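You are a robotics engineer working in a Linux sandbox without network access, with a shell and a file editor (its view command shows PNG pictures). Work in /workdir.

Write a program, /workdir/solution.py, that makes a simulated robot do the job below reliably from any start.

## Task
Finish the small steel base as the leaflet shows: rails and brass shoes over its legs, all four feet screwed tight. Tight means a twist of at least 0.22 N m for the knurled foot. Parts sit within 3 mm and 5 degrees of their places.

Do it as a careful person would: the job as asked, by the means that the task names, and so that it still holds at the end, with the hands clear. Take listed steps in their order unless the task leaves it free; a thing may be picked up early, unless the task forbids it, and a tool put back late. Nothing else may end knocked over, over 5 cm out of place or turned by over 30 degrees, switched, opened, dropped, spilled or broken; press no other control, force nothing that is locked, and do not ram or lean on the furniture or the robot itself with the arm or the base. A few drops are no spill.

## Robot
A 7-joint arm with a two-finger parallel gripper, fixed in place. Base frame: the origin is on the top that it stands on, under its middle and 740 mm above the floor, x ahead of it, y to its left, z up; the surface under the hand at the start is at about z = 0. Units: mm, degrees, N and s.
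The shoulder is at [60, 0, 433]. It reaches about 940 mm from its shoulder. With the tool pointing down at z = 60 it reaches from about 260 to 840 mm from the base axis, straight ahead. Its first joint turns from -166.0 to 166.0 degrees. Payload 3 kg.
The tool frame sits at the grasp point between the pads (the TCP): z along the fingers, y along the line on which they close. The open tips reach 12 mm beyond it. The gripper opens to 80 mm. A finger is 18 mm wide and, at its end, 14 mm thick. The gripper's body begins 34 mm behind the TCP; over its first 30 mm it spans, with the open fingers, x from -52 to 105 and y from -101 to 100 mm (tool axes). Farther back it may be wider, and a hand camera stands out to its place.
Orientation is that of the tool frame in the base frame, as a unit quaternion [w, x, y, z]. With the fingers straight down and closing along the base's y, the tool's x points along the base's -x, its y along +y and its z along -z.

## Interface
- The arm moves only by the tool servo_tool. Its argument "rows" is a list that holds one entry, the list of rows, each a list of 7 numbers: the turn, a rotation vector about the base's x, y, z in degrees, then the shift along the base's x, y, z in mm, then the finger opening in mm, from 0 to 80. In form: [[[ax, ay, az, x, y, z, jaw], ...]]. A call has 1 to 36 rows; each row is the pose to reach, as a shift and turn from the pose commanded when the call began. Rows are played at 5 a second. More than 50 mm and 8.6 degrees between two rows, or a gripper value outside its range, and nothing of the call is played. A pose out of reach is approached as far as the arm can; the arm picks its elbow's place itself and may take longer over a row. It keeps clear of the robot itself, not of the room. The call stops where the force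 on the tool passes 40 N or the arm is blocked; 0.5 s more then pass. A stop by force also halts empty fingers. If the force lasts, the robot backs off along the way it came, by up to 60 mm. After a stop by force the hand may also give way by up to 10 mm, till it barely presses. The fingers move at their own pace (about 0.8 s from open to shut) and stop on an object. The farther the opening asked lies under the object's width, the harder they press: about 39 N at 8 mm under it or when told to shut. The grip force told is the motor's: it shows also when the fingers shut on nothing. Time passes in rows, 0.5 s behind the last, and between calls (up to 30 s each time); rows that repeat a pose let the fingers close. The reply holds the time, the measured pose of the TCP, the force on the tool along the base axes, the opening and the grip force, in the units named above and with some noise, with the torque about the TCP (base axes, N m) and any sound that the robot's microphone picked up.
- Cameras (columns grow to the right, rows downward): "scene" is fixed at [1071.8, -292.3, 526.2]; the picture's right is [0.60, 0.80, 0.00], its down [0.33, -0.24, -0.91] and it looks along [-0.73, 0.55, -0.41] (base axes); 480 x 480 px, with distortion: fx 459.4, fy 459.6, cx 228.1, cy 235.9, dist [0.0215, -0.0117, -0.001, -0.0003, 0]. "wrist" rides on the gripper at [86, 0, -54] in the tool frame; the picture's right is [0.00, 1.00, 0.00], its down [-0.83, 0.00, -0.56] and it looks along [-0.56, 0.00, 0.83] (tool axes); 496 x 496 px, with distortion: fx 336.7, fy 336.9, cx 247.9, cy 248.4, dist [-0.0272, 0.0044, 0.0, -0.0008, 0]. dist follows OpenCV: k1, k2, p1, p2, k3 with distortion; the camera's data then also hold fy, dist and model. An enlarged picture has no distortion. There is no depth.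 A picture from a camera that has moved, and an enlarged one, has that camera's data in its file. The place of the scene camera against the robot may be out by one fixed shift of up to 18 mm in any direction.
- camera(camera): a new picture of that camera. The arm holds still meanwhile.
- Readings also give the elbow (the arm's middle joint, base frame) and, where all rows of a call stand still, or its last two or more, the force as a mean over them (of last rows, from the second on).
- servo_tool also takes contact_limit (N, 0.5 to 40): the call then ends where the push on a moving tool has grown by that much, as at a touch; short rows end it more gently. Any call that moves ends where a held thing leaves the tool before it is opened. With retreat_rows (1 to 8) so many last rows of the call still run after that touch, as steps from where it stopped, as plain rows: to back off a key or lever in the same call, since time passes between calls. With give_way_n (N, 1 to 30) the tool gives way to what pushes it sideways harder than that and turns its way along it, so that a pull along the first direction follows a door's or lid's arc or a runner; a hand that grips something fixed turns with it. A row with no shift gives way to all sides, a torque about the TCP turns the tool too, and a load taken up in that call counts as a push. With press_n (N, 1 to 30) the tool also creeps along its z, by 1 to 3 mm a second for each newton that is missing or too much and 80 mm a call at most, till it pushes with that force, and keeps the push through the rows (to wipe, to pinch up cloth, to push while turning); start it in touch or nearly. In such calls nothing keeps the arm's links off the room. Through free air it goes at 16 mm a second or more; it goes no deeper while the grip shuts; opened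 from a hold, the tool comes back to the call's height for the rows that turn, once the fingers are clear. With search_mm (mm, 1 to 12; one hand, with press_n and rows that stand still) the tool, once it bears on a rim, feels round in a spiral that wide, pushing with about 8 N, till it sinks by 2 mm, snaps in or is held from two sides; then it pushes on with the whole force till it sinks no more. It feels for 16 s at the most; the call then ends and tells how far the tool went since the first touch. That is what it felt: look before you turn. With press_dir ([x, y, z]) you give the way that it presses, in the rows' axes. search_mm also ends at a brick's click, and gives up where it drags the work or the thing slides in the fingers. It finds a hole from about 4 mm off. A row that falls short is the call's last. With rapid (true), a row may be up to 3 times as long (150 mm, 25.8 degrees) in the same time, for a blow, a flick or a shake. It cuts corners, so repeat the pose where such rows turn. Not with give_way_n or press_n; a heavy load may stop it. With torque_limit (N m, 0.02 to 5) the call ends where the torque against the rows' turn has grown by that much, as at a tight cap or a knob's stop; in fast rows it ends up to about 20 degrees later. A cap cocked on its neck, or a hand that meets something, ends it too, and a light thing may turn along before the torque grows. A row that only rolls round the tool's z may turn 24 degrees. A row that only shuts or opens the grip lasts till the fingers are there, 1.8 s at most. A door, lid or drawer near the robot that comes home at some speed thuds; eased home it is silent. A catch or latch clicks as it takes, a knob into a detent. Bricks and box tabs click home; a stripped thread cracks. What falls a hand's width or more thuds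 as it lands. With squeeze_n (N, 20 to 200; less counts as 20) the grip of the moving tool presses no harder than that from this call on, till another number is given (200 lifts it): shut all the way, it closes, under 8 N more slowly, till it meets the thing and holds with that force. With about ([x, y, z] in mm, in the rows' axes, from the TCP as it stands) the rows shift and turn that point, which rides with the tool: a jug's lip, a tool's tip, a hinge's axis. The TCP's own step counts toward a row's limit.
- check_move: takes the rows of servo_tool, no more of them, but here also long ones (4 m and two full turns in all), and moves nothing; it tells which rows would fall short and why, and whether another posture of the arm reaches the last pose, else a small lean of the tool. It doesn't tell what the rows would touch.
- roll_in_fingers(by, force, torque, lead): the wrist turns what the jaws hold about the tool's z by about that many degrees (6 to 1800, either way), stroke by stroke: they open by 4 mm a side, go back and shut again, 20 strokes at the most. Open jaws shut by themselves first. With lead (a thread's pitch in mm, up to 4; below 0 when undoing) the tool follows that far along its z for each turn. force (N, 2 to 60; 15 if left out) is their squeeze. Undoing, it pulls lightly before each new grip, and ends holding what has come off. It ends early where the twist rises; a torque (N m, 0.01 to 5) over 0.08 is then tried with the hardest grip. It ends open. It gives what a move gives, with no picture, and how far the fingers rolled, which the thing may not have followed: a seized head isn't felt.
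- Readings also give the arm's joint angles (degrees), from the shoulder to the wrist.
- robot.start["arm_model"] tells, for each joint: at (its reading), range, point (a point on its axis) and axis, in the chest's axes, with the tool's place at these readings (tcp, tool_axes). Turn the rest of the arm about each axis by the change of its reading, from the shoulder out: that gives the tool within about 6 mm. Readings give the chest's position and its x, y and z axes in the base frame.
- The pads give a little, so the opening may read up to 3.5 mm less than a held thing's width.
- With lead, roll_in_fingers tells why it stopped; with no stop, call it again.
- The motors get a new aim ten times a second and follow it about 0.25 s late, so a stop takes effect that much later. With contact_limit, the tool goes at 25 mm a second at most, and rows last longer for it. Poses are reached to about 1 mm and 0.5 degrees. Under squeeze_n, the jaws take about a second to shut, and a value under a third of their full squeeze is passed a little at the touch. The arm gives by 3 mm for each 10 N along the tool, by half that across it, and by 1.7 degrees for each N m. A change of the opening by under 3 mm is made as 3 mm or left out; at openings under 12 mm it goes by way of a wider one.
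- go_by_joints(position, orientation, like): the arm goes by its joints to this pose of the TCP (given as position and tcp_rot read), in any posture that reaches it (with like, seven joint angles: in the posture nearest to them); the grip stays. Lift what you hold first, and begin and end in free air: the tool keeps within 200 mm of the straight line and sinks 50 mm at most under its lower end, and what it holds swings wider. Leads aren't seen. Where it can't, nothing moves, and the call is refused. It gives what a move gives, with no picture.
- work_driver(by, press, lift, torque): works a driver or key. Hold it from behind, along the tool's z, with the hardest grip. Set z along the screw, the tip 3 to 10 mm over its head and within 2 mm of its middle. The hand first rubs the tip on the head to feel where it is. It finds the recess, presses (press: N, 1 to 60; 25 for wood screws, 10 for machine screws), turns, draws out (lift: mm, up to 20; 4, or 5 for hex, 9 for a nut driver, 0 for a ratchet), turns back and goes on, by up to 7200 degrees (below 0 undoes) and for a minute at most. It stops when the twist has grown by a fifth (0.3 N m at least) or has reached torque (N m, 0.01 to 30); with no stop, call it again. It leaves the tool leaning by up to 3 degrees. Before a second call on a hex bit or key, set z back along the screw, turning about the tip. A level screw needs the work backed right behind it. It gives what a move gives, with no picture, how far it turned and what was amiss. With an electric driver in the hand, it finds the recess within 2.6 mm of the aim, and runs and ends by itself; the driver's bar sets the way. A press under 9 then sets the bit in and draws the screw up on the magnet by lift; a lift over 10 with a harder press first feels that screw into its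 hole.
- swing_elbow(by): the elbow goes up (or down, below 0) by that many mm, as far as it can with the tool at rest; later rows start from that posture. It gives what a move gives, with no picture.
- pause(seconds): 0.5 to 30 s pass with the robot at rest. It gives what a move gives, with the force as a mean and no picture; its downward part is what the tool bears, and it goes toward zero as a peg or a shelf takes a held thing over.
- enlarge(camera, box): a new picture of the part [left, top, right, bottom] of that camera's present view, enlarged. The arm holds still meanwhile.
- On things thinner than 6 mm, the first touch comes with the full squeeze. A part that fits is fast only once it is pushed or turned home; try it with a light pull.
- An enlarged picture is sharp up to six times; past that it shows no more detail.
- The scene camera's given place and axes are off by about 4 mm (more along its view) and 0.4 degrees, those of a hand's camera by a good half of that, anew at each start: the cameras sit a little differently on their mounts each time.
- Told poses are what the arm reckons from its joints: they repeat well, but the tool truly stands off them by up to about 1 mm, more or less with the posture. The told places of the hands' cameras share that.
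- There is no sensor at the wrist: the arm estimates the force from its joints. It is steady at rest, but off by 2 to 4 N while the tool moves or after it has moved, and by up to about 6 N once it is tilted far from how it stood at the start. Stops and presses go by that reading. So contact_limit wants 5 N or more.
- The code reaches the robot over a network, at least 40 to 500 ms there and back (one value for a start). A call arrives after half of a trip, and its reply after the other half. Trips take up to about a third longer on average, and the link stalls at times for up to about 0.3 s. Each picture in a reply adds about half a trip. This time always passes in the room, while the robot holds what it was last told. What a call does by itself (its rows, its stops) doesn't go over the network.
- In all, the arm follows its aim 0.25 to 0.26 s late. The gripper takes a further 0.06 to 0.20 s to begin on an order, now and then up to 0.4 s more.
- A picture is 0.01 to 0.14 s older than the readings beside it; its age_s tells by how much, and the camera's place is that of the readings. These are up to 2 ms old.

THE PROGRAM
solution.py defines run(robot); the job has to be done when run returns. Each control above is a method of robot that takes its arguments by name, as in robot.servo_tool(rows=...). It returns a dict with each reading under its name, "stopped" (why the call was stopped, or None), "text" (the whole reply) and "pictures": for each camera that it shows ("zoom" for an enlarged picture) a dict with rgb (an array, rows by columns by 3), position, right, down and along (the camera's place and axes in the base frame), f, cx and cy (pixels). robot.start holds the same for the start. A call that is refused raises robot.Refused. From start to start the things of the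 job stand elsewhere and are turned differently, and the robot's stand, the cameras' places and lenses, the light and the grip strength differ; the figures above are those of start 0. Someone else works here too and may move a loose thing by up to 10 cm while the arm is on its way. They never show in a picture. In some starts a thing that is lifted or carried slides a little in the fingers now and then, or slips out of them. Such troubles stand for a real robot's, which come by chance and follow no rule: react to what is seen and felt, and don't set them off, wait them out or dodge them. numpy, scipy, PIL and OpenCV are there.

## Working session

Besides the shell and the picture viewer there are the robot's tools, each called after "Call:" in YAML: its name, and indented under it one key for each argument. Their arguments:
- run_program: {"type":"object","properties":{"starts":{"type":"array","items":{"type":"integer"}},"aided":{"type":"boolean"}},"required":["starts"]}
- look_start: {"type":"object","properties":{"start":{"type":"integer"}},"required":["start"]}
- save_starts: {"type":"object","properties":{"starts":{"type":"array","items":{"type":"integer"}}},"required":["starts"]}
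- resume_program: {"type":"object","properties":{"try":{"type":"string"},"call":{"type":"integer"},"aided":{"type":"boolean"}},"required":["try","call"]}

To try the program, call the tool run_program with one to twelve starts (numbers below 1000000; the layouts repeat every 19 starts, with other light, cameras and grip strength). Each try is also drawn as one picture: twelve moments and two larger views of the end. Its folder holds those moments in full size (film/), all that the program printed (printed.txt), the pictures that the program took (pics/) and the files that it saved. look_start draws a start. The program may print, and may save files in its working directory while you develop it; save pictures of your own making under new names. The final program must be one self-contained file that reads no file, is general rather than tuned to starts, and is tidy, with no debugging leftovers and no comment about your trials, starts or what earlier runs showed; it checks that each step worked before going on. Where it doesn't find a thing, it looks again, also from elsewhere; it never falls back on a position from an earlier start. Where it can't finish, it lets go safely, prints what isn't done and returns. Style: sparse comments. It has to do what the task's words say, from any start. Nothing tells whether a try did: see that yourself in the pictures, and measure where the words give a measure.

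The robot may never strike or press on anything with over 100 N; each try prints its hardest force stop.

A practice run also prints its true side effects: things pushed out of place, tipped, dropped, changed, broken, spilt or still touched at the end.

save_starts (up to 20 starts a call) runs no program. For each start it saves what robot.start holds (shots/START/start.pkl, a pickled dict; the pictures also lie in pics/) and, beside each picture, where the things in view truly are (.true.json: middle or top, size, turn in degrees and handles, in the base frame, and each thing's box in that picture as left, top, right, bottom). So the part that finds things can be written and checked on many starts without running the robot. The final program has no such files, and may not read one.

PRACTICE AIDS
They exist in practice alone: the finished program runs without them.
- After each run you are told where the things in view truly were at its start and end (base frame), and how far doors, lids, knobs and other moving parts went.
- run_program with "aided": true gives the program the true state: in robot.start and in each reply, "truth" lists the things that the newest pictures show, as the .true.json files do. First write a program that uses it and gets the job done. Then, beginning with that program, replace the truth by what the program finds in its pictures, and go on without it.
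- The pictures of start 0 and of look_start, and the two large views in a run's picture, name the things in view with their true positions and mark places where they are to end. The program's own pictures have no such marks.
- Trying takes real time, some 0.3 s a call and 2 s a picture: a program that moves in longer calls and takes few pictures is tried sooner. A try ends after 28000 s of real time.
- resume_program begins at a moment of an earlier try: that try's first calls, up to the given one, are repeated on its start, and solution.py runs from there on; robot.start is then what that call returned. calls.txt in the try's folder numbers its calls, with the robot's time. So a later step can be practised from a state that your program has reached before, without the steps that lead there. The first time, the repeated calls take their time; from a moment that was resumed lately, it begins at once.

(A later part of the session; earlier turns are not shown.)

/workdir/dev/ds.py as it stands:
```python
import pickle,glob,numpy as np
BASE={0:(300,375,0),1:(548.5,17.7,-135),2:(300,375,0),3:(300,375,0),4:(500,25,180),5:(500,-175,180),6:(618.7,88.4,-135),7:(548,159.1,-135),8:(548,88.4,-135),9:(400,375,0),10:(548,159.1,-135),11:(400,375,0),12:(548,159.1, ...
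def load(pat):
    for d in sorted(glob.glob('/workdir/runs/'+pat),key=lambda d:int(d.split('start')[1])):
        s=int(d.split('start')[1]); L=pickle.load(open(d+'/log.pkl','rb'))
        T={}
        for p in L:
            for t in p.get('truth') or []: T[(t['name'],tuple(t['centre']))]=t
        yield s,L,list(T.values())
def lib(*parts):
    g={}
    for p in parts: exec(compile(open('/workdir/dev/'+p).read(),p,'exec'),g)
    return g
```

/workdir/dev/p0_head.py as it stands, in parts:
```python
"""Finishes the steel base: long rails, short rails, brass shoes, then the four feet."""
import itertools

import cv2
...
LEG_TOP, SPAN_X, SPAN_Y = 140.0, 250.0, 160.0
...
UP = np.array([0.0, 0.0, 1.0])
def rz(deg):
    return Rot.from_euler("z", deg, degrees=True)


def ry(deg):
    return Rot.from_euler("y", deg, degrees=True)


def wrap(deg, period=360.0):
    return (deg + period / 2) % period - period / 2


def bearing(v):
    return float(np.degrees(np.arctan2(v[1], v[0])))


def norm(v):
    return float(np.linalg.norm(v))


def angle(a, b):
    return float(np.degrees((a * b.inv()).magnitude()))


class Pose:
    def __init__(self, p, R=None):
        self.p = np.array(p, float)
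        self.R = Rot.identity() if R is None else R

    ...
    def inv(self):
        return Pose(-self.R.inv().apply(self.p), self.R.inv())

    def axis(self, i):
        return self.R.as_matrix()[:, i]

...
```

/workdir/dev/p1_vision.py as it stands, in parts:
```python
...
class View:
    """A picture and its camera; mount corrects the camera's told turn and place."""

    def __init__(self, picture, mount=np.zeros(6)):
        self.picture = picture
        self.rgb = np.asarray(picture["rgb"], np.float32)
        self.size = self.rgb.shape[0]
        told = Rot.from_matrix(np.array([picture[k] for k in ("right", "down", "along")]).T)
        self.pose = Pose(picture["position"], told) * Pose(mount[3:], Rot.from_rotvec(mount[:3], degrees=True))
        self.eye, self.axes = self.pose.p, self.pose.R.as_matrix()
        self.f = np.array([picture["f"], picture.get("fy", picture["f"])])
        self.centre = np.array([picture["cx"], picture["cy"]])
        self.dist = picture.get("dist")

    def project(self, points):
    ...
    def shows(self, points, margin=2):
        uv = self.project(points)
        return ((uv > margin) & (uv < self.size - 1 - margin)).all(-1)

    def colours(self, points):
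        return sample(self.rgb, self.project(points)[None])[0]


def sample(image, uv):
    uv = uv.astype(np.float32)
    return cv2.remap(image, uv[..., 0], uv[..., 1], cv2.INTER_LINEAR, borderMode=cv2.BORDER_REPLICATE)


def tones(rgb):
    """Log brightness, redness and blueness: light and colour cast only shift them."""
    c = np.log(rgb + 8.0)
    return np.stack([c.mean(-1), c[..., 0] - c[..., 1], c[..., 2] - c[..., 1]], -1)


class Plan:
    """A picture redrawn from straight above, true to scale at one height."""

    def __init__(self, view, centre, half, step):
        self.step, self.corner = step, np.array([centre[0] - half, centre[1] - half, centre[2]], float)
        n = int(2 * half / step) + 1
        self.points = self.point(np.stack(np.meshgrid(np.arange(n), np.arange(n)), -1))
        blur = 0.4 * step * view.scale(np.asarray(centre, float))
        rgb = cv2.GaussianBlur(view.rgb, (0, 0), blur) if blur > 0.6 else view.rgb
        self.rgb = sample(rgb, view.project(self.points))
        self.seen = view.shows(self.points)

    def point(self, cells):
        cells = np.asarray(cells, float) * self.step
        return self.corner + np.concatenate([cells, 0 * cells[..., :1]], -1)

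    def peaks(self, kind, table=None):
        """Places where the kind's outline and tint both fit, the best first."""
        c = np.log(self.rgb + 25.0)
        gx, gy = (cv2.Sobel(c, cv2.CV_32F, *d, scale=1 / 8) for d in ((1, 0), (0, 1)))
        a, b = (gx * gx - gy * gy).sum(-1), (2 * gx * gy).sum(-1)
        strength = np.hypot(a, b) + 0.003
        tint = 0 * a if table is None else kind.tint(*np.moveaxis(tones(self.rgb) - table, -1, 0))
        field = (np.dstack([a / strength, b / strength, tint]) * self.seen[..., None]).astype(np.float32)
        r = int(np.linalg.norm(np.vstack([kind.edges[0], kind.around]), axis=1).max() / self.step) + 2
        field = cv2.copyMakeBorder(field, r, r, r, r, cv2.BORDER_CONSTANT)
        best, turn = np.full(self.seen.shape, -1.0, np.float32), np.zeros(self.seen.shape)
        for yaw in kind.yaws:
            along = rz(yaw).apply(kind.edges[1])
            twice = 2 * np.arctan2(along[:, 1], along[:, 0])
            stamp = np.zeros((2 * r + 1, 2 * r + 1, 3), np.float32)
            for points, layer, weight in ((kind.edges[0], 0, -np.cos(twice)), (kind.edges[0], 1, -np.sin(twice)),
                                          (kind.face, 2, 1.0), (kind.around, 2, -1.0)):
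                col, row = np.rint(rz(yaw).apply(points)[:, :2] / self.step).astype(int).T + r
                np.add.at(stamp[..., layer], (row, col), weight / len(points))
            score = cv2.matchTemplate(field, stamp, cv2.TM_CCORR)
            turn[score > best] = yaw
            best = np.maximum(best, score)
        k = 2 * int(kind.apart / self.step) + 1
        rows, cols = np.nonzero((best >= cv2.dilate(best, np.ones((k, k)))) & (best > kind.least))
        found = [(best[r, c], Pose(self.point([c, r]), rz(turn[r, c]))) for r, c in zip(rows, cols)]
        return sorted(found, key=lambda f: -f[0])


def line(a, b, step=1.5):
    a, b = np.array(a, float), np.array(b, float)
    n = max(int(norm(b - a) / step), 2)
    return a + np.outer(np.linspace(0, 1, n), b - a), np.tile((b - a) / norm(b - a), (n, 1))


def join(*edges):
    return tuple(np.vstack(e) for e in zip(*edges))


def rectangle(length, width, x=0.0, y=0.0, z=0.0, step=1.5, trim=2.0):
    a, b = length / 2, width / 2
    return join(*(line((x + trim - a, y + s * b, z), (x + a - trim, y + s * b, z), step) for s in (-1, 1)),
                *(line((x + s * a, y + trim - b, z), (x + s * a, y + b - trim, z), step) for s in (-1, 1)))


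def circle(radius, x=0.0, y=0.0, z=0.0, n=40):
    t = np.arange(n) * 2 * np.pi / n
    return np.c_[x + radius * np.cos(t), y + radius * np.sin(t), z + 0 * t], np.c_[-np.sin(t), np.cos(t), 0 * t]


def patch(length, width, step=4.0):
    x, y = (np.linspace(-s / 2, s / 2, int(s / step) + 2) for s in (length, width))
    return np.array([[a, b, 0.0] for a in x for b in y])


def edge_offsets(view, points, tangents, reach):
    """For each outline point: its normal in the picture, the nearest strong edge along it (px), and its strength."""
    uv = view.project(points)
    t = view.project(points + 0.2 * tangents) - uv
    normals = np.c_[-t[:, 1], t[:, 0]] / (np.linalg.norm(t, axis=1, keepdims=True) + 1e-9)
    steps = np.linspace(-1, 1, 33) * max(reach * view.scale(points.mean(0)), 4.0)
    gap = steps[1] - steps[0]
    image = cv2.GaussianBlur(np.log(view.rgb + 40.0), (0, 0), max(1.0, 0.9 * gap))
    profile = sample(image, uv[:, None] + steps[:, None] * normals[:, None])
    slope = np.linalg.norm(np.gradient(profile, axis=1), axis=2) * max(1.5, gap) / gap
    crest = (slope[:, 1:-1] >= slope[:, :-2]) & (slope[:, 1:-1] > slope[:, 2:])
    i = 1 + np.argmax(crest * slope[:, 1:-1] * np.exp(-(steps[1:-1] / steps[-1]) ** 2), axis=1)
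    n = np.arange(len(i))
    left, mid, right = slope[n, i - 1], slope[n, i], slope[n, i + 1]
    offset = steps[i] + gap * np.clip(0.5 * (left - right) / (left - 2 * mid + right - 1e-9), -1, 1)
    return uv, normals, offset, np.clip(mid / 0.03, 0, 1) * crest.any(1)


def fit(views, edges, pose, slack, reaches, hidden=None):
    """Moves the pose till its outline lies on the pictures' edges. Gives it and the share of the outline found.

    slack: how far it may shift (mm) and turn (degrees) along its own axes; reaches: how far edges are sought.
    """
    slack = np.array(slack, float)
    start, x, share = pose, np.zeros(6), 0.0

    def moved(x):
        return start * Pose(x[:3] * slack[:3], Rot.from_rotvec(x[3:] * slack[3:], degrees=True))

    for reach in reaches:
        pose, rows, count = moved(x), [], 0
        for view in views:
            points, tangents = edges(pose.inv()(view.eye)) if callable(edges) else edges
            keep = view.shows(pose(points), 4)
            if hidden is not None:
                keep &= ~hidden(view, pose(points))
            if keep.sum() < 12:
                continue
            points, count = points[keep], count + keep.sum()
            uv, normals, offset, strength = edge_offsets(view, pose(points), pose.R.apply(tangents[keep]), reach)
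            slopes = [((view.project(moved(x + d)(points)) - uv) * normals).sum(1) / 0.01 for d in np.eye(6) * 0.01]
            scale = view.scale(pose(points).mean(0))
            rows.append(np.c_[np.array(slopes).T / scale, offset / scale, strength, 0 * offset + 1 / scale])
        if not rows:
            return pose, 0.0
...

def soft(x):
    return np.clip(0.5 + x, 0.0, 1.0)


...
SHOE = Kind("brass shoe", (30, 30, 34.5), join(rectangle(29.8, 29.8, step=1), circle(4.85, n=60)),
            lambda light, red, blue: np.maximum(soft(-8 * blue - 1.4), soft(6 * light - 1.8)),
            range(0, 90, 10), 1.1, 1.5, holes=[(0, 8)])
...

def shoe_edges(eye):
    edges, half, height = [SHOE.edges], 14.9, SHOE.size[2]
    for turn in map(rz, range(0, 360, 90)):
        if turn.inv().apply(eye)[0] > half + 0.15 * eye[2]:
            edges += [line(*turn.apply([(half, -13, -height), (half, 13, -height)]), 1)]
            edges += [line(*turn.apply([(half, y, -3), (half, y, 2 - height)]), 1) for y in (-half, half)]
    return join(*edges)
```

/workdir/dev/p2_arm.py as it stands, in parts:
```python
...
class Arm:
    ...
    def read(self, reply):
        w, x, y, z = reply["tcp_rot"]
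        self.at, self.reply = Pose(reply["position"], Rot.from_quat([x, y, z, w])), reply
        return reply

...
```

View /workdir/dev/a.png

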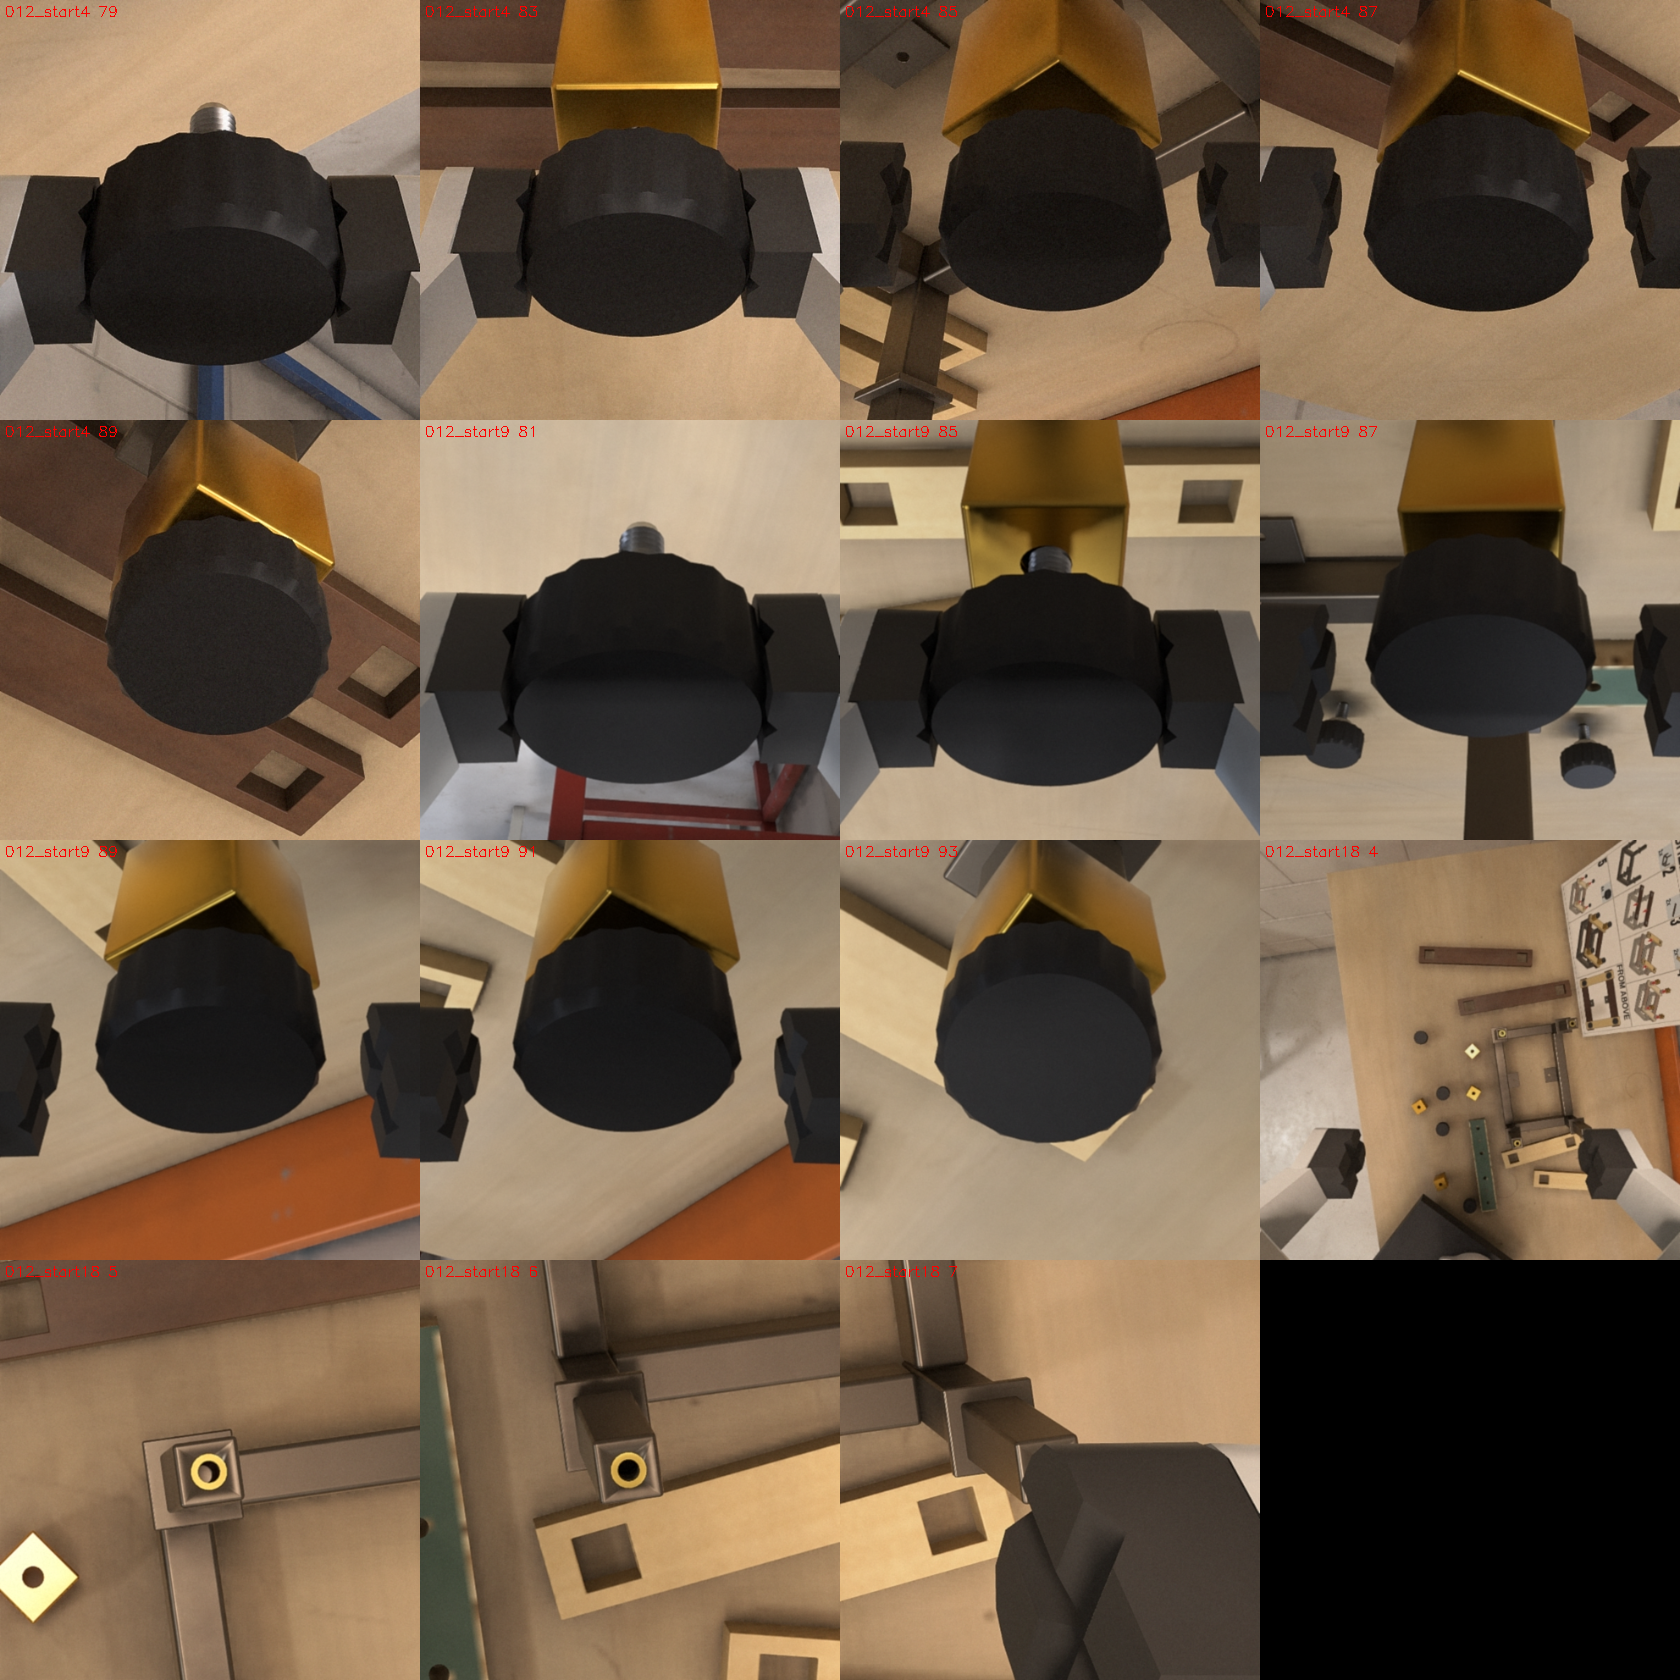

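```bash
cd /workdir/dev
python3 - <<'E'
s=open('p1_vision.py').read()
a=s.index('def edge_offsets'); b=s.index('def fit(')
s=s[:a]+'''def edge_offsets(view, points, tangents, reach):
    """For each outline point: its normal in the picture, the nearest strong edge along it (px), and its strength."""
    uv = view.project(points)
    t = view.project(points + 0.2 * tangents) - uv
    t /= np.linalg.norm(t, axis=1, keepdims=True) + 1e-9
    normals, scale = np.c_[-t[:, 1], t[:, 0]], view.scale(points.mean(0))
    steps = np.linspace(-1, 1, 33) * max(reach * scale, 4.0)
    gap = steps[1] - steps[0]
    image = cv2.GaussianBlur(np.log(view.rgb + 40.0), (0, 0), max(1.0, 0.9 * gap))

    def slopes(uv, steps):
        along = np.linspace(-1, 1, 5) * max(0.4 * scale, 2.0)
        profile = np.mean([sample(image, (uv + a * t)[:, None] + steps[:, None] * normals[:, None]) for a in along], 0)
        return np.linalg.norm(np.gradient(profile, axis=1), axis=2) * max(1.5, gap) / gap

    slope = slopes(uv, steps)
    grain = np.median(slopes(np.random.default_rng(0).uniform(0, view.size, uv.shape), steps))
    crest = (slope[:, 1:-1] >= slope[:, :-2]) & (slope[:, 1:-1] > slope[:, 2:])
    i = 1 + np.argmax(crest * slope[:, 1:-1] * np.exp(-(steps[1:-1] / steps[-1]) ** 2), axis=1)
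    n = np.arange(len(i))
    left, mid, right = slope[n, i - 1], slope[n, i], slope[n, i + 1]
    offset = steps[i] + gap * np.clip(0.5 * (left - right) / (left - 2 * mid + right - 1e-9), -1, 1)
    return uv, normals, offset, np.clip((mid - 2.2 * grain) / 0.02, 0, 1) * crest.any(1)


'''+s[b:]
a=s.index('def shoe_edges')
s=s[:a]+'''def box_edges(size, radius, eye, step):
    """The outline of a box with rounded edges, its top at z = 0, as seen from the eye."""
    core, middle, edges = np.array(size) / 2 - radius, -UP * size[2] / 2, []
    for along, signs in itertools.product(range(3), itertools.product((-1, 1), repeat=2)):
        u, (a, b) = np.eye(3)[along], np.eye(3)[[along - 1, along - 2]] * np.array(signs)[:, None]
        centre = middle + core * (a + b)
        out = np.cross(u, eye - centre)
        out *= np.sign(out @ (a + b)) / norm(out)
        if min(out @ a, out @ b) > 0:
            edges.append(line(*(centre + radius * out + s * u * (core - 1) for s in (-1, 1)), step))
    return join(*edges)


def shoe_edges(eye):
    return join(box_edges(SHOE.size, 1.0, eye, 1.0), circle(4.85, n=48))


'''
open('p1_vision.py','w').write(s)
E
cat > t.py <<'E'
from ds import *
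g=lib('p0_head.py','p1_vision.py','p2_arm.py','p3_room.py'); globals().update(g)
np.set_printoptions(suppress=True,linewidth=200,precision=2)
def bundle(views,model,P,d0):
    x=np.r_[np.zeros(4),d0]
    pose=lambda x:P*Pose(x[:3],rz(x[3]))
    for reach in (2,1,.6,.4,.4):
        obs=[]
        for v in views:
            eye=pose(x).inv()(v.eye); pts,tg=model(x[4:],eye); uv,n,o,st=edge_offsets(v,pose(x)(pts),pose(x).R.apply(tg),reach); obs.append((v,eye,uv+n*o[:,None],n,st,len(pts)))
        def res(y):
            out=[]
            for v,eye,uv,n,st,N in obs:
                pts,_=model(y[4:],eye)
                if len(pts)!=N: pts=np.resize(pts,(N,3))
                out.append(st*((v.project(pose(y)(pts))-uv)*n).sum(1)/v.scale(P.p))
            return np.concatenate(out)
        r=least_squares(res,x,loss='cauchy',f_scale=reach/5,diff_step=None); x=r.x
    return x,np.median(np.abs(r.fun))
import builtins
line0=line
g['line']=lambda a,b,step=1.5: line0(a,b,norm(np.subtract(b,a))/20.5)
for s,L,T in load('012_start[49]'):
    Z=[p for p in L if p['tag']=='shoe']; P=Pose(Z[0]['P'][0],Rot.from_quat(Z[0]['P'][1]))
    V=[View(p,p['mount']) for p in Z]
    x,e=bundle(V,lambda d,eye:join(box_edges((d[0],d[0],d[1]),d[2],eye,1),circle(d[3],n=48)),P,[30,34,1,4.85]); print(s,'shoe',x,round(e,3))
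    Z=[p for p in L if p['tag']=='foot']; P=Pose(Z[0]['P'][0],Rot.from_quat(Z[0]['P'][1])); V=[View(p,p['mount']) for p in Z]
    def fm(d,eye):
        b=bearing(eye); far=[circle(d[0],z=0,n=72)]; t=np.arange(72)*5.0
        k=np.abs(wrap(t-b))
        top=tuple(e[k>115] for e in circle(d[0],n=72)); near=tuple(e[k<60] for e in circle(d[0],n=72)); low=tuple(e[k<70] for e in circle(d[1],z=-d[2],n=72))
        return join(top,near,low)
    x,e=bundle(V,fm,P,[16.8,17.6,15.7]); print(s,'foot',x,round(e,3))
    ims=[]
    for v in V[::2]:
        im=cv2.resize(np.clip(255*(v.rgb[...,::-1]/255)**.6,0,255).astype(np.uint8),None,fx=1,fy=1); Q=P*Pose(x[:3]); 
        for u in v.project(Q(fm(x[4:],Q.inv()(v.eye))[0])): cv2.circle(im,tuple(np.rint(u).astype(int)),1,(0,0,255),-1)
        ims.append(im)
    globals().setdefault('rows',[]).append(np.hstack(ims))
cv2.imwrite('a.png',np.vstack(rows))
E
python3 t.py
```

```text
4 shoe [-0.21  0.78 -0.82 -0.03 29.88 34.78  1.2   4.9 ] 0.057
4 foot [  -1.17    0.04   -0.36 -156.29  109.37   53.14   12.89] 0.0
9 shoe [-0.9   1.01 -1.04  0.34 29.96 34.54  1.41  4.85] 0.074
9 foot [ -0.01   0.81  -1.59 104.63  69.3   75.59  13.46] 0.0
```

View /workdir/dev/a.png

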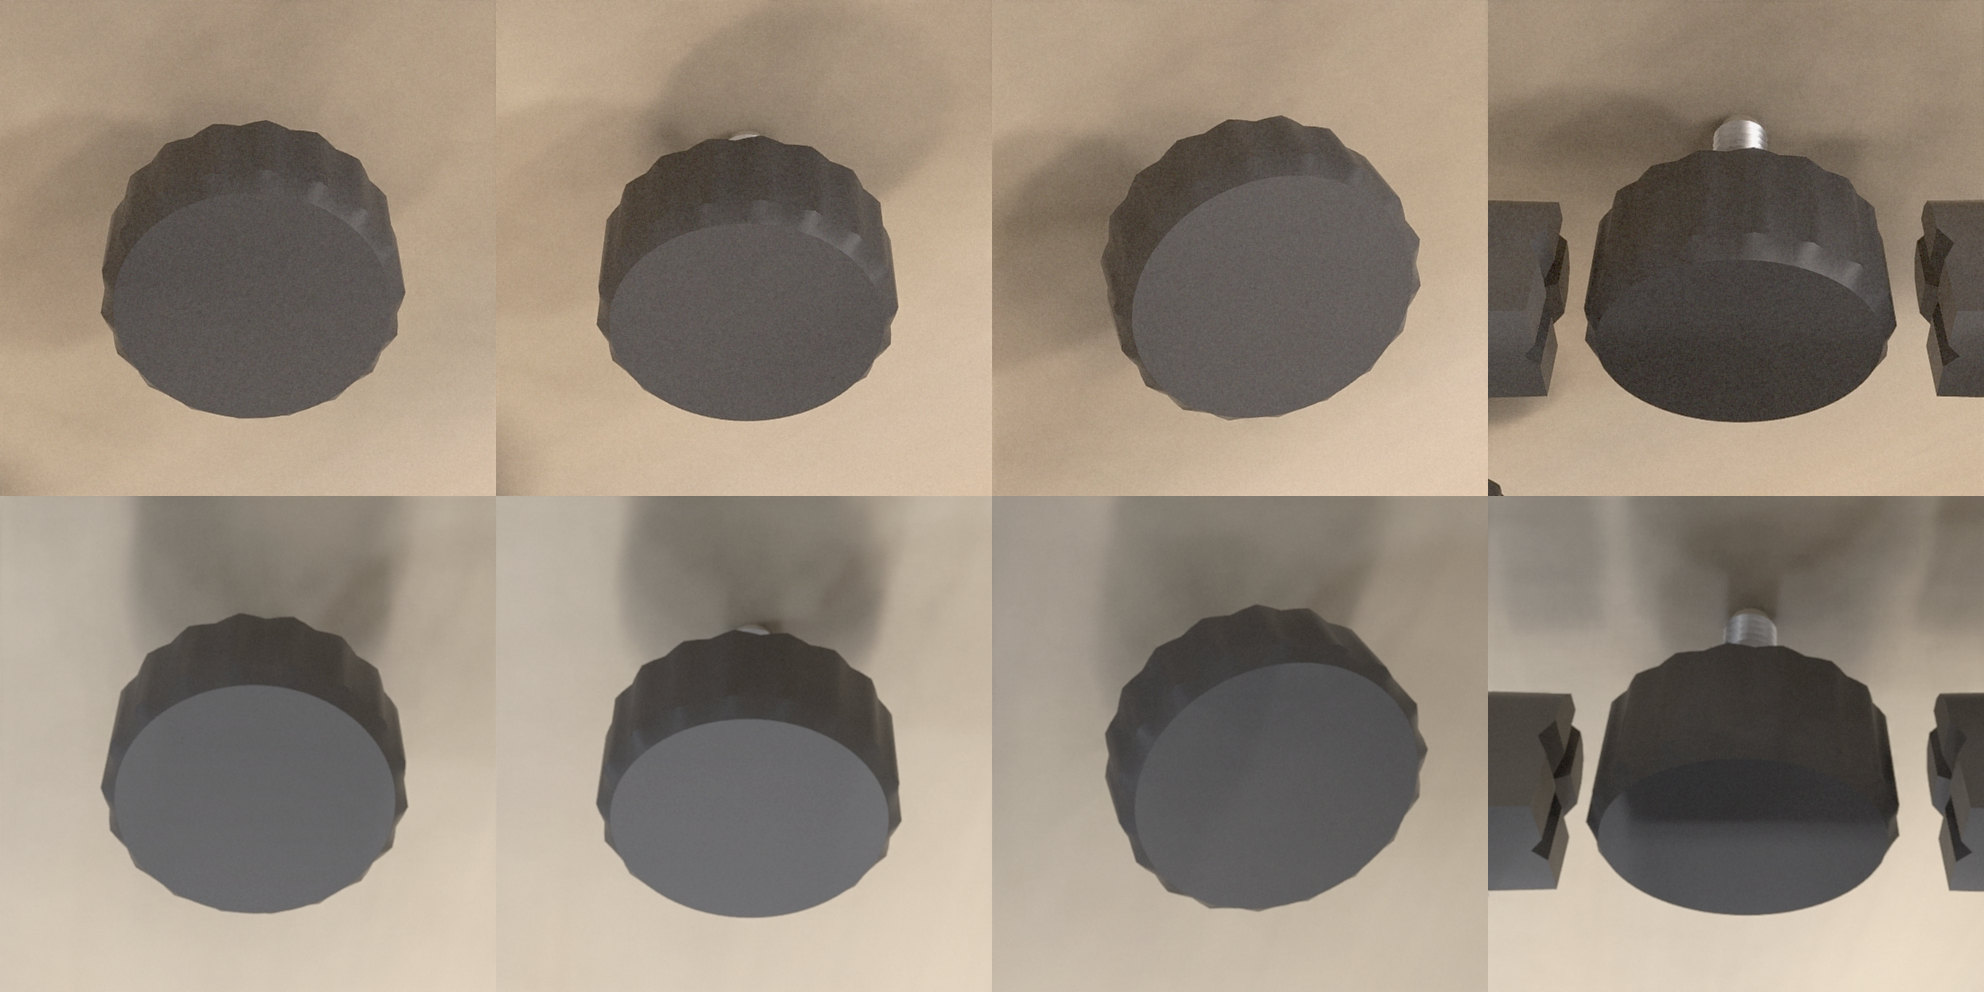

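```bash
cd /workdir/dev; sed -i 's/pose=lambda x:P\*Pose(x\[:3\],rz(x\[3\]))/pose=lambda x:P*Pose(x[:3],rz(x[3]*(len(d0)==4)))/; s/return np.concatenate(out)/return np.concatenate(out+[0.05*(y-np.r_[np.zeros(4),d0])])/; s/top=tuple(e\[k>115\]/top=tuple(e[k>140]/' t.py; sed -i 's/for v in V\[::2\]/for v in V[::3]/' t.py; python3 t.py
```

```text
4 shoe [-0.21  0.78 -0.82 -0.03 29.88 34.79  1.2   4.9 ] 0.055
4 foot [ 0.32  0.37 -0.95  0.   16.52 18.07 13.91] 0.056
9 shoe [-0.9   1.01 -1.04  0.35 29.95 34.54  1.39  4.85] 0.073
9 foot [-0.27  0.84 -1.05 -0.   16.53 18.06 13.89] 0.114
```

View /workdir/dev/a.png

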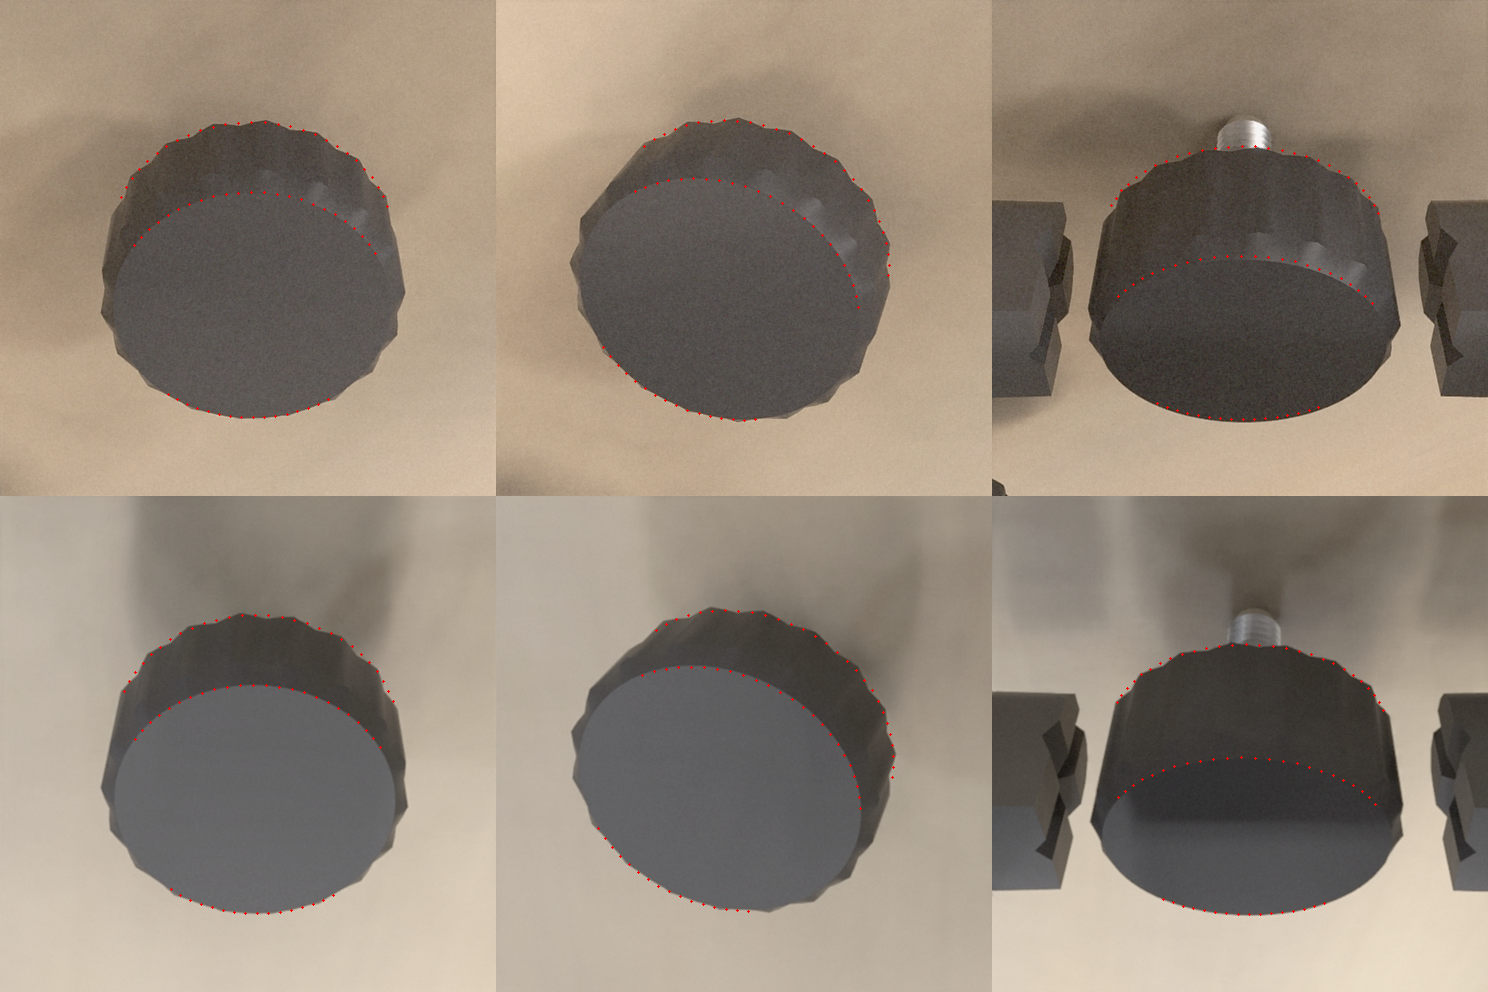

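```bash
cd /workdir/dev
cp p1_vision.py old_p1.py; cp p2_arm.py old_p2.py; cp p3_room.py old_p3.py
python3 - <<'E'
s=open('p0_head.py').read()
s=s.replace("import itertools\n","import functools\nimport itertools\n")
s=s.replace('''def angle(a, b):
    return float(np.degrees((a * b.inv()).magnitude()))
''','''def angle(a, b):
    return float(np.degrees((a * b.inv()).magnitude()))


def slant(v):
    """How far a direction is off straight up."""
    return float(np.degrees(np.arctan2(norm(v[:2]), v[2])))
''')
s=s.rstrip('\n')+'''


def spin(R):
    return Pose([0, 0, 0], R)


class Solid:
    """A box, or a cylinder along z, given by its ranges in the pose's axes."""

    def __init__(self, x, y, z, pose=Pose([0, 0, 0]), is_round=False):
        ranges = np.array([r if np.ndim(r) else (-r, r) for r in (x, y, z)], float)
        self.half, self.is_round = np.ptp(ranges, axis=1) / 2, is_round
        self.middle, self.axes = pose(ranges.mean(1)), pose.R.as_matrix()
        self.extent = np.abs(self.axes) @ self.half

    def local(self, points):
        return (points - self.middle) @ self.axes

    def distance(self, points):
        q = np.abs(self.local(points))
        if self.is_round:
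            q = np.stack([np.hypot(q[..., 0], q[..., 1]), 0 * q[..., 1], q[..., 2]], -1)
        q = q - self.half
        return np.linalg.norm(np.maximum(q, 0), axis=-1) + np.minimum(q.max(-1), 0)

    def hides(self, eye, points, spare=0.0):
        a, ray = self.local(eye), self.local(points) - self.local(eye) + 1e-9
        near, far = (-self.half - spare - a) / ray, (self.half + spare - a) / ray
        return np.maximum(np.minimum(near, far).max(-1), 0) < np.minimum(np.maximum(near, far).min(-1), 1)

    def skin(self, step):
        ticks = (np.linspace(-1, 1, int(2 * h / step) + 2) for h in self.half)
        grid = np.stack(np.meshgrid(*ticks), -1).reshape(-1, 3)
        grid = grid[np.abs(grid).max(1) == 1]
        if self.is_round:
            grid[:, :2] /= np.maximum(np.linalg.norm(grid[:, :2], axis=1, keepdims=True), 1)
        return (grid * self.half) @ self.axes.T + self.middle


def gap(points, solids, far=40.0):
    """The least distance between the points and the solids, up to far."""
    low, high = points.min(0), points.max(0)
    for s in solids:
        if (s.middle + s.extent + max(far, 0) > low).all() and (s.middle - s.extent - max(far, 0) < high).all():
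            far = min(far, s.distance(points).min())
    return far


def hidden(eye, points, solids, spare=1.0):
    return functools.reduce(np.logical_or, (s.hides(eye, points, spare) for s in solids), np.zeros(len(points), bool))


'''
open('p0_head.py','w').write(s)

s=open('p1_vision.py').read()
a=s.index('class Plan:'); b=s.index('def line(')
s=s[:a]+'''class Plan:
    """A picture redrawn from straight above, true to scale at one height, less what the solids hide."""

    def __init__(self, view, centre, half, step, solids=()):
        self.step, self.corner = step, np.array([centre[0] - half, centre[1] - half, centre[2]], float)
        self.eye, n = view.eye, int(2 * half / step) + 1
        points = self.point(np.stack(np.meshgrid(np.arange(n), np.arange(n)), -1))
        blur = 0.4 * step * view.scale(np.asarray(centre, float))
        rgb = cv2.GaussianBlur(view.rgb, (0, 0), blur) if 0.6 < blur < 12 else view.rgb
        self.rgb, self.in_view = sample(rgb, view.project(points)), view.shows(points)
        self.seen = self.in_view & ~self.shade(solids)

    def point(self, cells):
        cells = np.asarray(cells, float) * self.step
        return self.corner + np.concatenate([cells, 0 * cells[..., :1]], -1)

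    def cells(self, points):
        return np.rint((points - self.corner)[:, :2] / self.step).astype(np.int32)

    def flatten(self, points):
        """Where the lines of sight through the points meet this height."""
        drop = np.maximum(self.eye[2] - points[:, 2:], 10.0)
        return self.eye + (points - self.eye) * (self.eye[2] - self.corner[2]) / drop

    def shade(self, solids):
        mask = np.zeros(self.in_view.shape, np.uint8)
        for solid in solids:
            points = solid.skin(solid.half[0] / 2 if solid.is_round else 1e4)
            if points[:, 2].max() > self.corner[2] + 3:
                points[:, 2] = np.maximum(points[:, 2], self.corner[2])
                cv2.fillConvexPoly(mask, cv2.convexHull(self.cells(self.flatten(points))), 1)
        return mask > 0

    @functools.cached_property
    def grain(self):
        """The direction of the edges, as a vector at twice their angle."""
        c = np.log(self.rgb + 25.0)
        gx, gy = (cv2.Sobel(c, cv2.CV_32F, *d, scale=1 / 8) for d in ((1, 0), (0, 1)))
        a, b = (gx * gx - gy * gy).sum(-1), (2 * gx * gy).sum(-1)
        return (np.dstack([a, b]) * (self.seen / (np.hypot(a, b) + 0.003))[..., None]).astype(np.float32)

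    def stamp(self, points, weights):
        cells = np.rint(points[:, :2] / self.step).astype(int)
        r = np.abs(cells).max() + 1
        stamp = np.zeros((2 * r + 1, 2 * r + 1), np.float32)
        np.add.at(stamp, (cells[:, 1] + r, cells[:, 0] + r), weights)
        return stamp

    def match(self, points, tangents):
        """How well the outline lies on edges when it is shifted to each cell."""
        twice = 2 * np.arctan2(tangents[:, 1], tangents[:, 0])
        return sum(cv2.filter2D(self.grain[..., i], -1, self.stamp(points, -f(twice) / len(points)),
                                borderType=cv2.BORDER_CONSTANT) for i, f in enumerate((np.cos, np.sin)))

    def peaks(self, kind, table=None, ease=1.0):
        """Places where the outline and the tint of the kind's top both fit, the best first."""
        if table is not None:
            tint = (kind.tint(*np.moveaxis(tones(self.rgb) - table, -1, 0)) * self.seen).astype(np.float32)
            area = np.vstack([kind.face, kind.around])
            weights = np.repeat([1 / len(kind.face), -1 / len(kind.around)], [len(kind.face), len(kind.around)])
        best, turn = np.full(self.seen.shape, -1.0, np.float32), np.zeros(self.seen.shape)
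        for yaw in kind.yaws:
            score = self.match(*map(rz(yaw).apply, kind.edges))
            if table is not None:
                score += cv2.filter2D(tint, -1, self.stamp(rz(yaw).apply(area), weights), borderType=cv2.BORDER_CONSTANT)
            turn[score > best] = yaw
            best = np.maximum(best, score)
        k = 2 * int(kind.apart / self.step) + 1
        rows, cols = np.nonzero((best >= cv2.dilate(best, np.ones((k, k)))) & (best > ease * kind.least))
        return [Pose(self.point([c, r]), rz(turn[r, c])) for r, c in sorted(zip(rows, cols), key=lambda i: -best[i])]

    def align(self, kind, pose, doubt):
        """Shifts the pose to where its whole outline fits best. Gives how well, and the pose."""
        points, tangents = kind.outline(pose.inv()(self.eye))
        points, ahead = self.flatten(pose(points)), self.flatten(pose(points + 0.2 * tangents))
        n, k = len(self.seen) // 2, int(doubt / self.step)
        score = cv2.GaussianBlur(self.match(points - self.point([n, n]), ahead - points), (0, 0), 0.7)
        score = score[n - k:n + k + 1, n - k:n + k + 1]
        row, col = np.unravel_index(score.argmax(), score.shape)
        nearer = (self.eye[2] - pose(kind.middle)[2]) / (self.eye[2] - self.corner[2])
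        return score.max(), pose + np.array([col - k, row - k, 0]) * self.step * nearer


'''+s[b:]
s=s.replace("def fit(views, edges, pose, slack, reaches, hidden=None):","def fit(views, outline, pose, slack, reaches, solids=()):")
s=s.replace('''            points, tangents = edges(pose.inv()(view.eye)) if callable(edges) else edges
            keep = view.shows(pose(points), 4)
            if hidden is not None:
                keep &= ~hidden(view, pose(points))
''','''            points, tangents = outline(pose.inv()(view.eye))
            keep = view.shows(pose(points), 4) & ~hidden(view.eye, pose(points), [*solids, *view.fingers])
''')
s=s.replace('''    def __init__(self, picture, mount=np.zeros(6)):
        self.picture = picture
''','''    def __init__(self, picture, mount=np.zeros(6), fingers=()):
        self.picture, self.fingers = picture, list(fingers)
''')
s=s.replace('''    def colours(self, points):
        return sample(self.rgb, self.project(points)[None])[0]
''','''    def ground(self, z):
        """Where the middle of the view meets this height."""
        return self.eye + self.axes[:, 2] * (z - self.eye[2]) / min(self.axes[2, 2], -0.3) * [1, 1, 0] + UP * (z - self.eye[2])
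''')
a=s.index('def soft(')
s=s[:a]+'''def box_edges(size, radius, eye):
    """The outline of a box with rounded edges, its top at z = 0, as seen from the eye."""
    core, middle, edges = size / 2 - radius, -UP * size[2] / 2, []
    for along, signs in itertools.product(range(3), itertools.product((-1, 1), repeat=2)):
        u, (a, b) = np.eye(3)[along], np.eye(3)[[along - 1, along - 2]] * np.array(signs)[:, None]
        centre = middle + core * (a + b)
        out = np.cross(u, eye - centre)
        out *= np.sign(out @ (a + b)) / (norm(out) + 1e-9)
        if min(out @ a, out @ b) > 0:
            edges.append(line(*(centre + radius * out + s * u * (core - 1) for s in (-1, 1)), 1.0))
    return join(*edges)


def turned_edges(profile, eye, n):
    """The outline of a convex turned shape, given by radii and heights from the top down, as seen from the eye."""
    corners = np.array([(0, profile[0][1]), *profile, (0, profile[-1][1])], float)
    edges = []
    for before, (r, z), after in zip(corners, corners[1:], corners[2:]):
        points, tangents = circle(r, z=z, n=n)
        out, up = points[:, :2] @ eye[:2] / r - r, eye[2] - z
        faces = [dr * up - dz * out > 0 for dr, dz in ((r, z) - before, after - (r, z))]
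        edges.append((points[faces[0] != faces[1]], tangents[faces[0] != faces[1]]))
        if after[0] == r and norm(eye[:2]) > max(r, 0.25 * abs(up)):
            for side in (-1, 1):
                p = rz(bearing(eye) + side * np.degrees(np.arccos(r / norm(eye[:2])))).apply([r, 0, 0])
                edges.append(line(p + UP * z, p + UP * after[1], 1.3))
    return join(*edges)


def foot_outline(eye):
    edges, others = [], []
    for profile, n in (([(16.5, 0), (18, -2), (18, -14)], 80), ([(8.5, -16), (8.5, -20)], 36),
                       ([(3.7, -21), (3.7, -33.5), (2.9, -35)], 18)):
        points, tangents = turned_edges(profile, eye, n)
        rays = points[:, None] + np.linspace(1, 45, 30)[:, None] * ((eye - points) / norm(eye))[:, None]
        keep = ~np.any([s.distance(rays).min(1) < 0.5 for s in others] or [np.zeros(len(points))], axis=0)
        edges.append((points[keep], tangents[keep]))
        others.append(Solid(profile[1][0], profile[1][0], (profile[-1][1], profile[0][1]), is_round=True))
    return join(*edges)


def shoe_outline(eye):
    edges, height, aside = [box_edges(SHOE.size, 1.3, eye)], SHOE.size[2], norm(eye[:2])
    if eye[2] > 0.2 * aside:
        edges.append(circle(4.87, n=40))
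    if -height - eye[2] > 0.2 * aside:
        edges.append(rectangle(25.4, 25.4, z=-height, step=2.0))
    return join(*edges)


def soft(x):
    return np.clip(0.5 + x, 0.0, 1.0)


class Kind:
    """A sort of thing. Its frame lies in the middle of its top face, with x along its length.

    edges, face and tint describe its top; rests lists how it can lie: its tilt and the height of its middle.
    """

    def __init__(self, name, size, edges, tint=None, yaws=(0,), least=1.0, step=2.0, apart=16.0, holes=(), face=None,
                 outline=None, rests=None, middle=None):
        self.name, self.size, self.edges, self.tint, self.yaws = name, np.array(size, float), edges, tint, yaws
        self.least, self.step, self.apart, self.outline = least, step, apart, outline or (lambda eye: edges)
        self.middle, self.rests = -UP * (middle or size[2] / 2), rests or [(0, size[2] / 2)]
        self.face = patch(size[0] - 6, size[1] - 6) if face is None else face
        self.around = rectangle(size[0] + 12, size[1] + 12, step=4)[0]
        for x, width in holes:
            self.face = self.face[np.abs(self.face - [x, 0, 0]).max(1) > width / 2 + 2]
            self.around = np.vstack([self.around, patch(width - 5, width - 5, 3) + [x, 0, 0]])

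    def lying(self, xy, yaw, tilt, height):
        return Pose([xy[0], xy[1], height], rz(yaw) * ry(tilt)) * Pose(-self.middle)


def rail(name, span, tint):
    holes = [(s * span / 2, 25.6) for s in (-1, 1)]
    edges = join(rectangle(span + 55.6, 43.6), *(rectangle(w, w, x, step=0.8) for x, w in holes))
    return Kind(name, (span + 56, 44, 14), edges, tint, range(0, 180, 3), 0.85, 2.5, 30, holes)


LONG = rail("long walnut rail", SPAN_X,
            lambda light, red, blue: soft(-5 * light - 1.2) * soft(20 * red - 0.8) * soft(10 * blue + 2))
SHORT = rail("short maple rail", SPAN_Y,
             lambda light, red, blue: np.clip(2 * light - 5 * blue, -0.4, 1.2) * soft(10 * blue + 3))
SHOE = Kind("brass shoe", (29.95, 29.95, 34.6), join(rectangle(29.8, 29.8, step=1), circle(4.87, n=60)),
            lambda light, red, blue: np.maximum(soft(-8 * blue - 1.4), soft(6 * light - 1.8)),
            range(0, 90, 10), 1.1, 1.5, holes=[(0, 8)], outline=shoe_outline, rests=[(0, 17.3), (90, 15), (180, 17.3)])
FOOT = Kind("foot", (36, 36, 35), circle(17.5),
            lambda light, red, blue: 2 * soft(-6 * light - 1.2) * soft(20 * blue - 2) * soft(20 * red + 3.4),
            face=join(circle(5, n=8), circle(10, n=16), circle(14, n=16))[0], least=1.2,
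            outline=foot_outline, rests=[(0, 27), (96, 18), (180, 8)], middle=8)
RACK = Kind("rack", (240, 40, 19), rectangle(240, 40), lambda light, red, blue: soft(-15 * red - 2.4),
            range(0, 180, 4), 1.0, 3.0, 100)
BASE = Kind("base", (274, 184, LEG_TOP),
            join(*(line((-105, s * y, 0), (105, s * y, 0)) for s in (-1, 1) for y in (69, 91)),
                 *(line((s * x, -60, 0), (s * x, 60, 0)) for s in (-1, 1) for x in (114, 136))),
            yaws=range(0, 180, 3), least=0.45, apart=60)
RING = Kind("ring", (13, 13, 1), join(circle(6.5), circle(4.15)), least=0.4, step=0.4, apart=5)
BORE = Kind("shoe's bore", (10, 10, 1), circle(4.87, n=60), least=0.35, step=0.4, apart=5)
RAILS = (LONG, SHORT)


'''
open('p1_vision.py','w').write(s)
E
sed -i 's/^BASE=/BASES=/' ds.py; sed -i 's/BASE\[/BASES[/g' maps.py
cat > t.py <<'E'
from ds import *
import time
g=lib('p0_head.py','p1_vision.py'); globals().update(g)
np.set_printoptions(suppress=True,linewidth=200,precision=1)
for s,L,T in load('007_start[03]'): print([(p['n'],p['tag']) for p in L])
def ident(v,kind,pose):
    plan=Plan(v,pose.p,55,1.0); ray=pose.p-v.eye; out=[]
    for tilt,h in kind.rests:
        at=v.eye+ray*(h+6-v.eye[2])/ray[2]
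        yaws=range(0,360,15) if 0<tilt<180 else [0] if kind is FOOT else range(0,90,10)
        c=sorted((plan.align(kind,kind.lying(at,y,tilt,h),16) for y in yaws),key=lambda r:-r[0])[:2]
        for sc,P in c:
            Q,sh=fit([v],kind.outline,P,(3,3,1.5,4,4,3*(kind is SHOE)),(2.5,1.2,.7)); out.append((round(sh,2),round(float(sc),2),tilt,Q))
    return sorted(out,key=lambda r:-r[0])
for s,L,T in load('008_*'):
    for p in L:
        if p['tag']=='foot':
            t0=time.time(); v=View(p,p['mount']); r=ident(v,FOOT,Pose([*p['t']['centre'][:2],22])+[4,-3,0]); Q=r[0][3]
            print(s,p['t']['tilt'],[x[:3] for x in r],Q([0,0,-17.5])-p['t']['centre'],round(slant(Q.axis(2))),round(time.time()-t0,2))
for s,L,T in load('012_start[49]'):
    for p in L:
        if p['tag'] in('foot','shoe') and p['n']%3==0:
            K=FOOT if p['tag']=='foot' else SHOE
            v=View(p,p['mount']); r=ident(v,K,Pose(p['P'][0])+[4,-3,0]); Q=r[0][3]; print(s,p['tag'],[x[:3] for x in r],Q.p-p['P'][0],round(slant(Q.axis(2))))
for s,L,T in load('011_*'):
    for p in L:
        if p['n']==56:
            for K in (FOOT,SHOE): print('empty',[x[:3] for x in ident(View(p),K,Pose([391,312,30]))])
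E
python3 t.py
```

```text
Traceback (most recent call last):
  File "/workdir/dev/t.py", line 5, in <module>
    for s,L,T in load('007_start[03]'): print([(p['n'],p['tag']) for p in L])
                                                ~^^^^^
KeyError: 'n'
```

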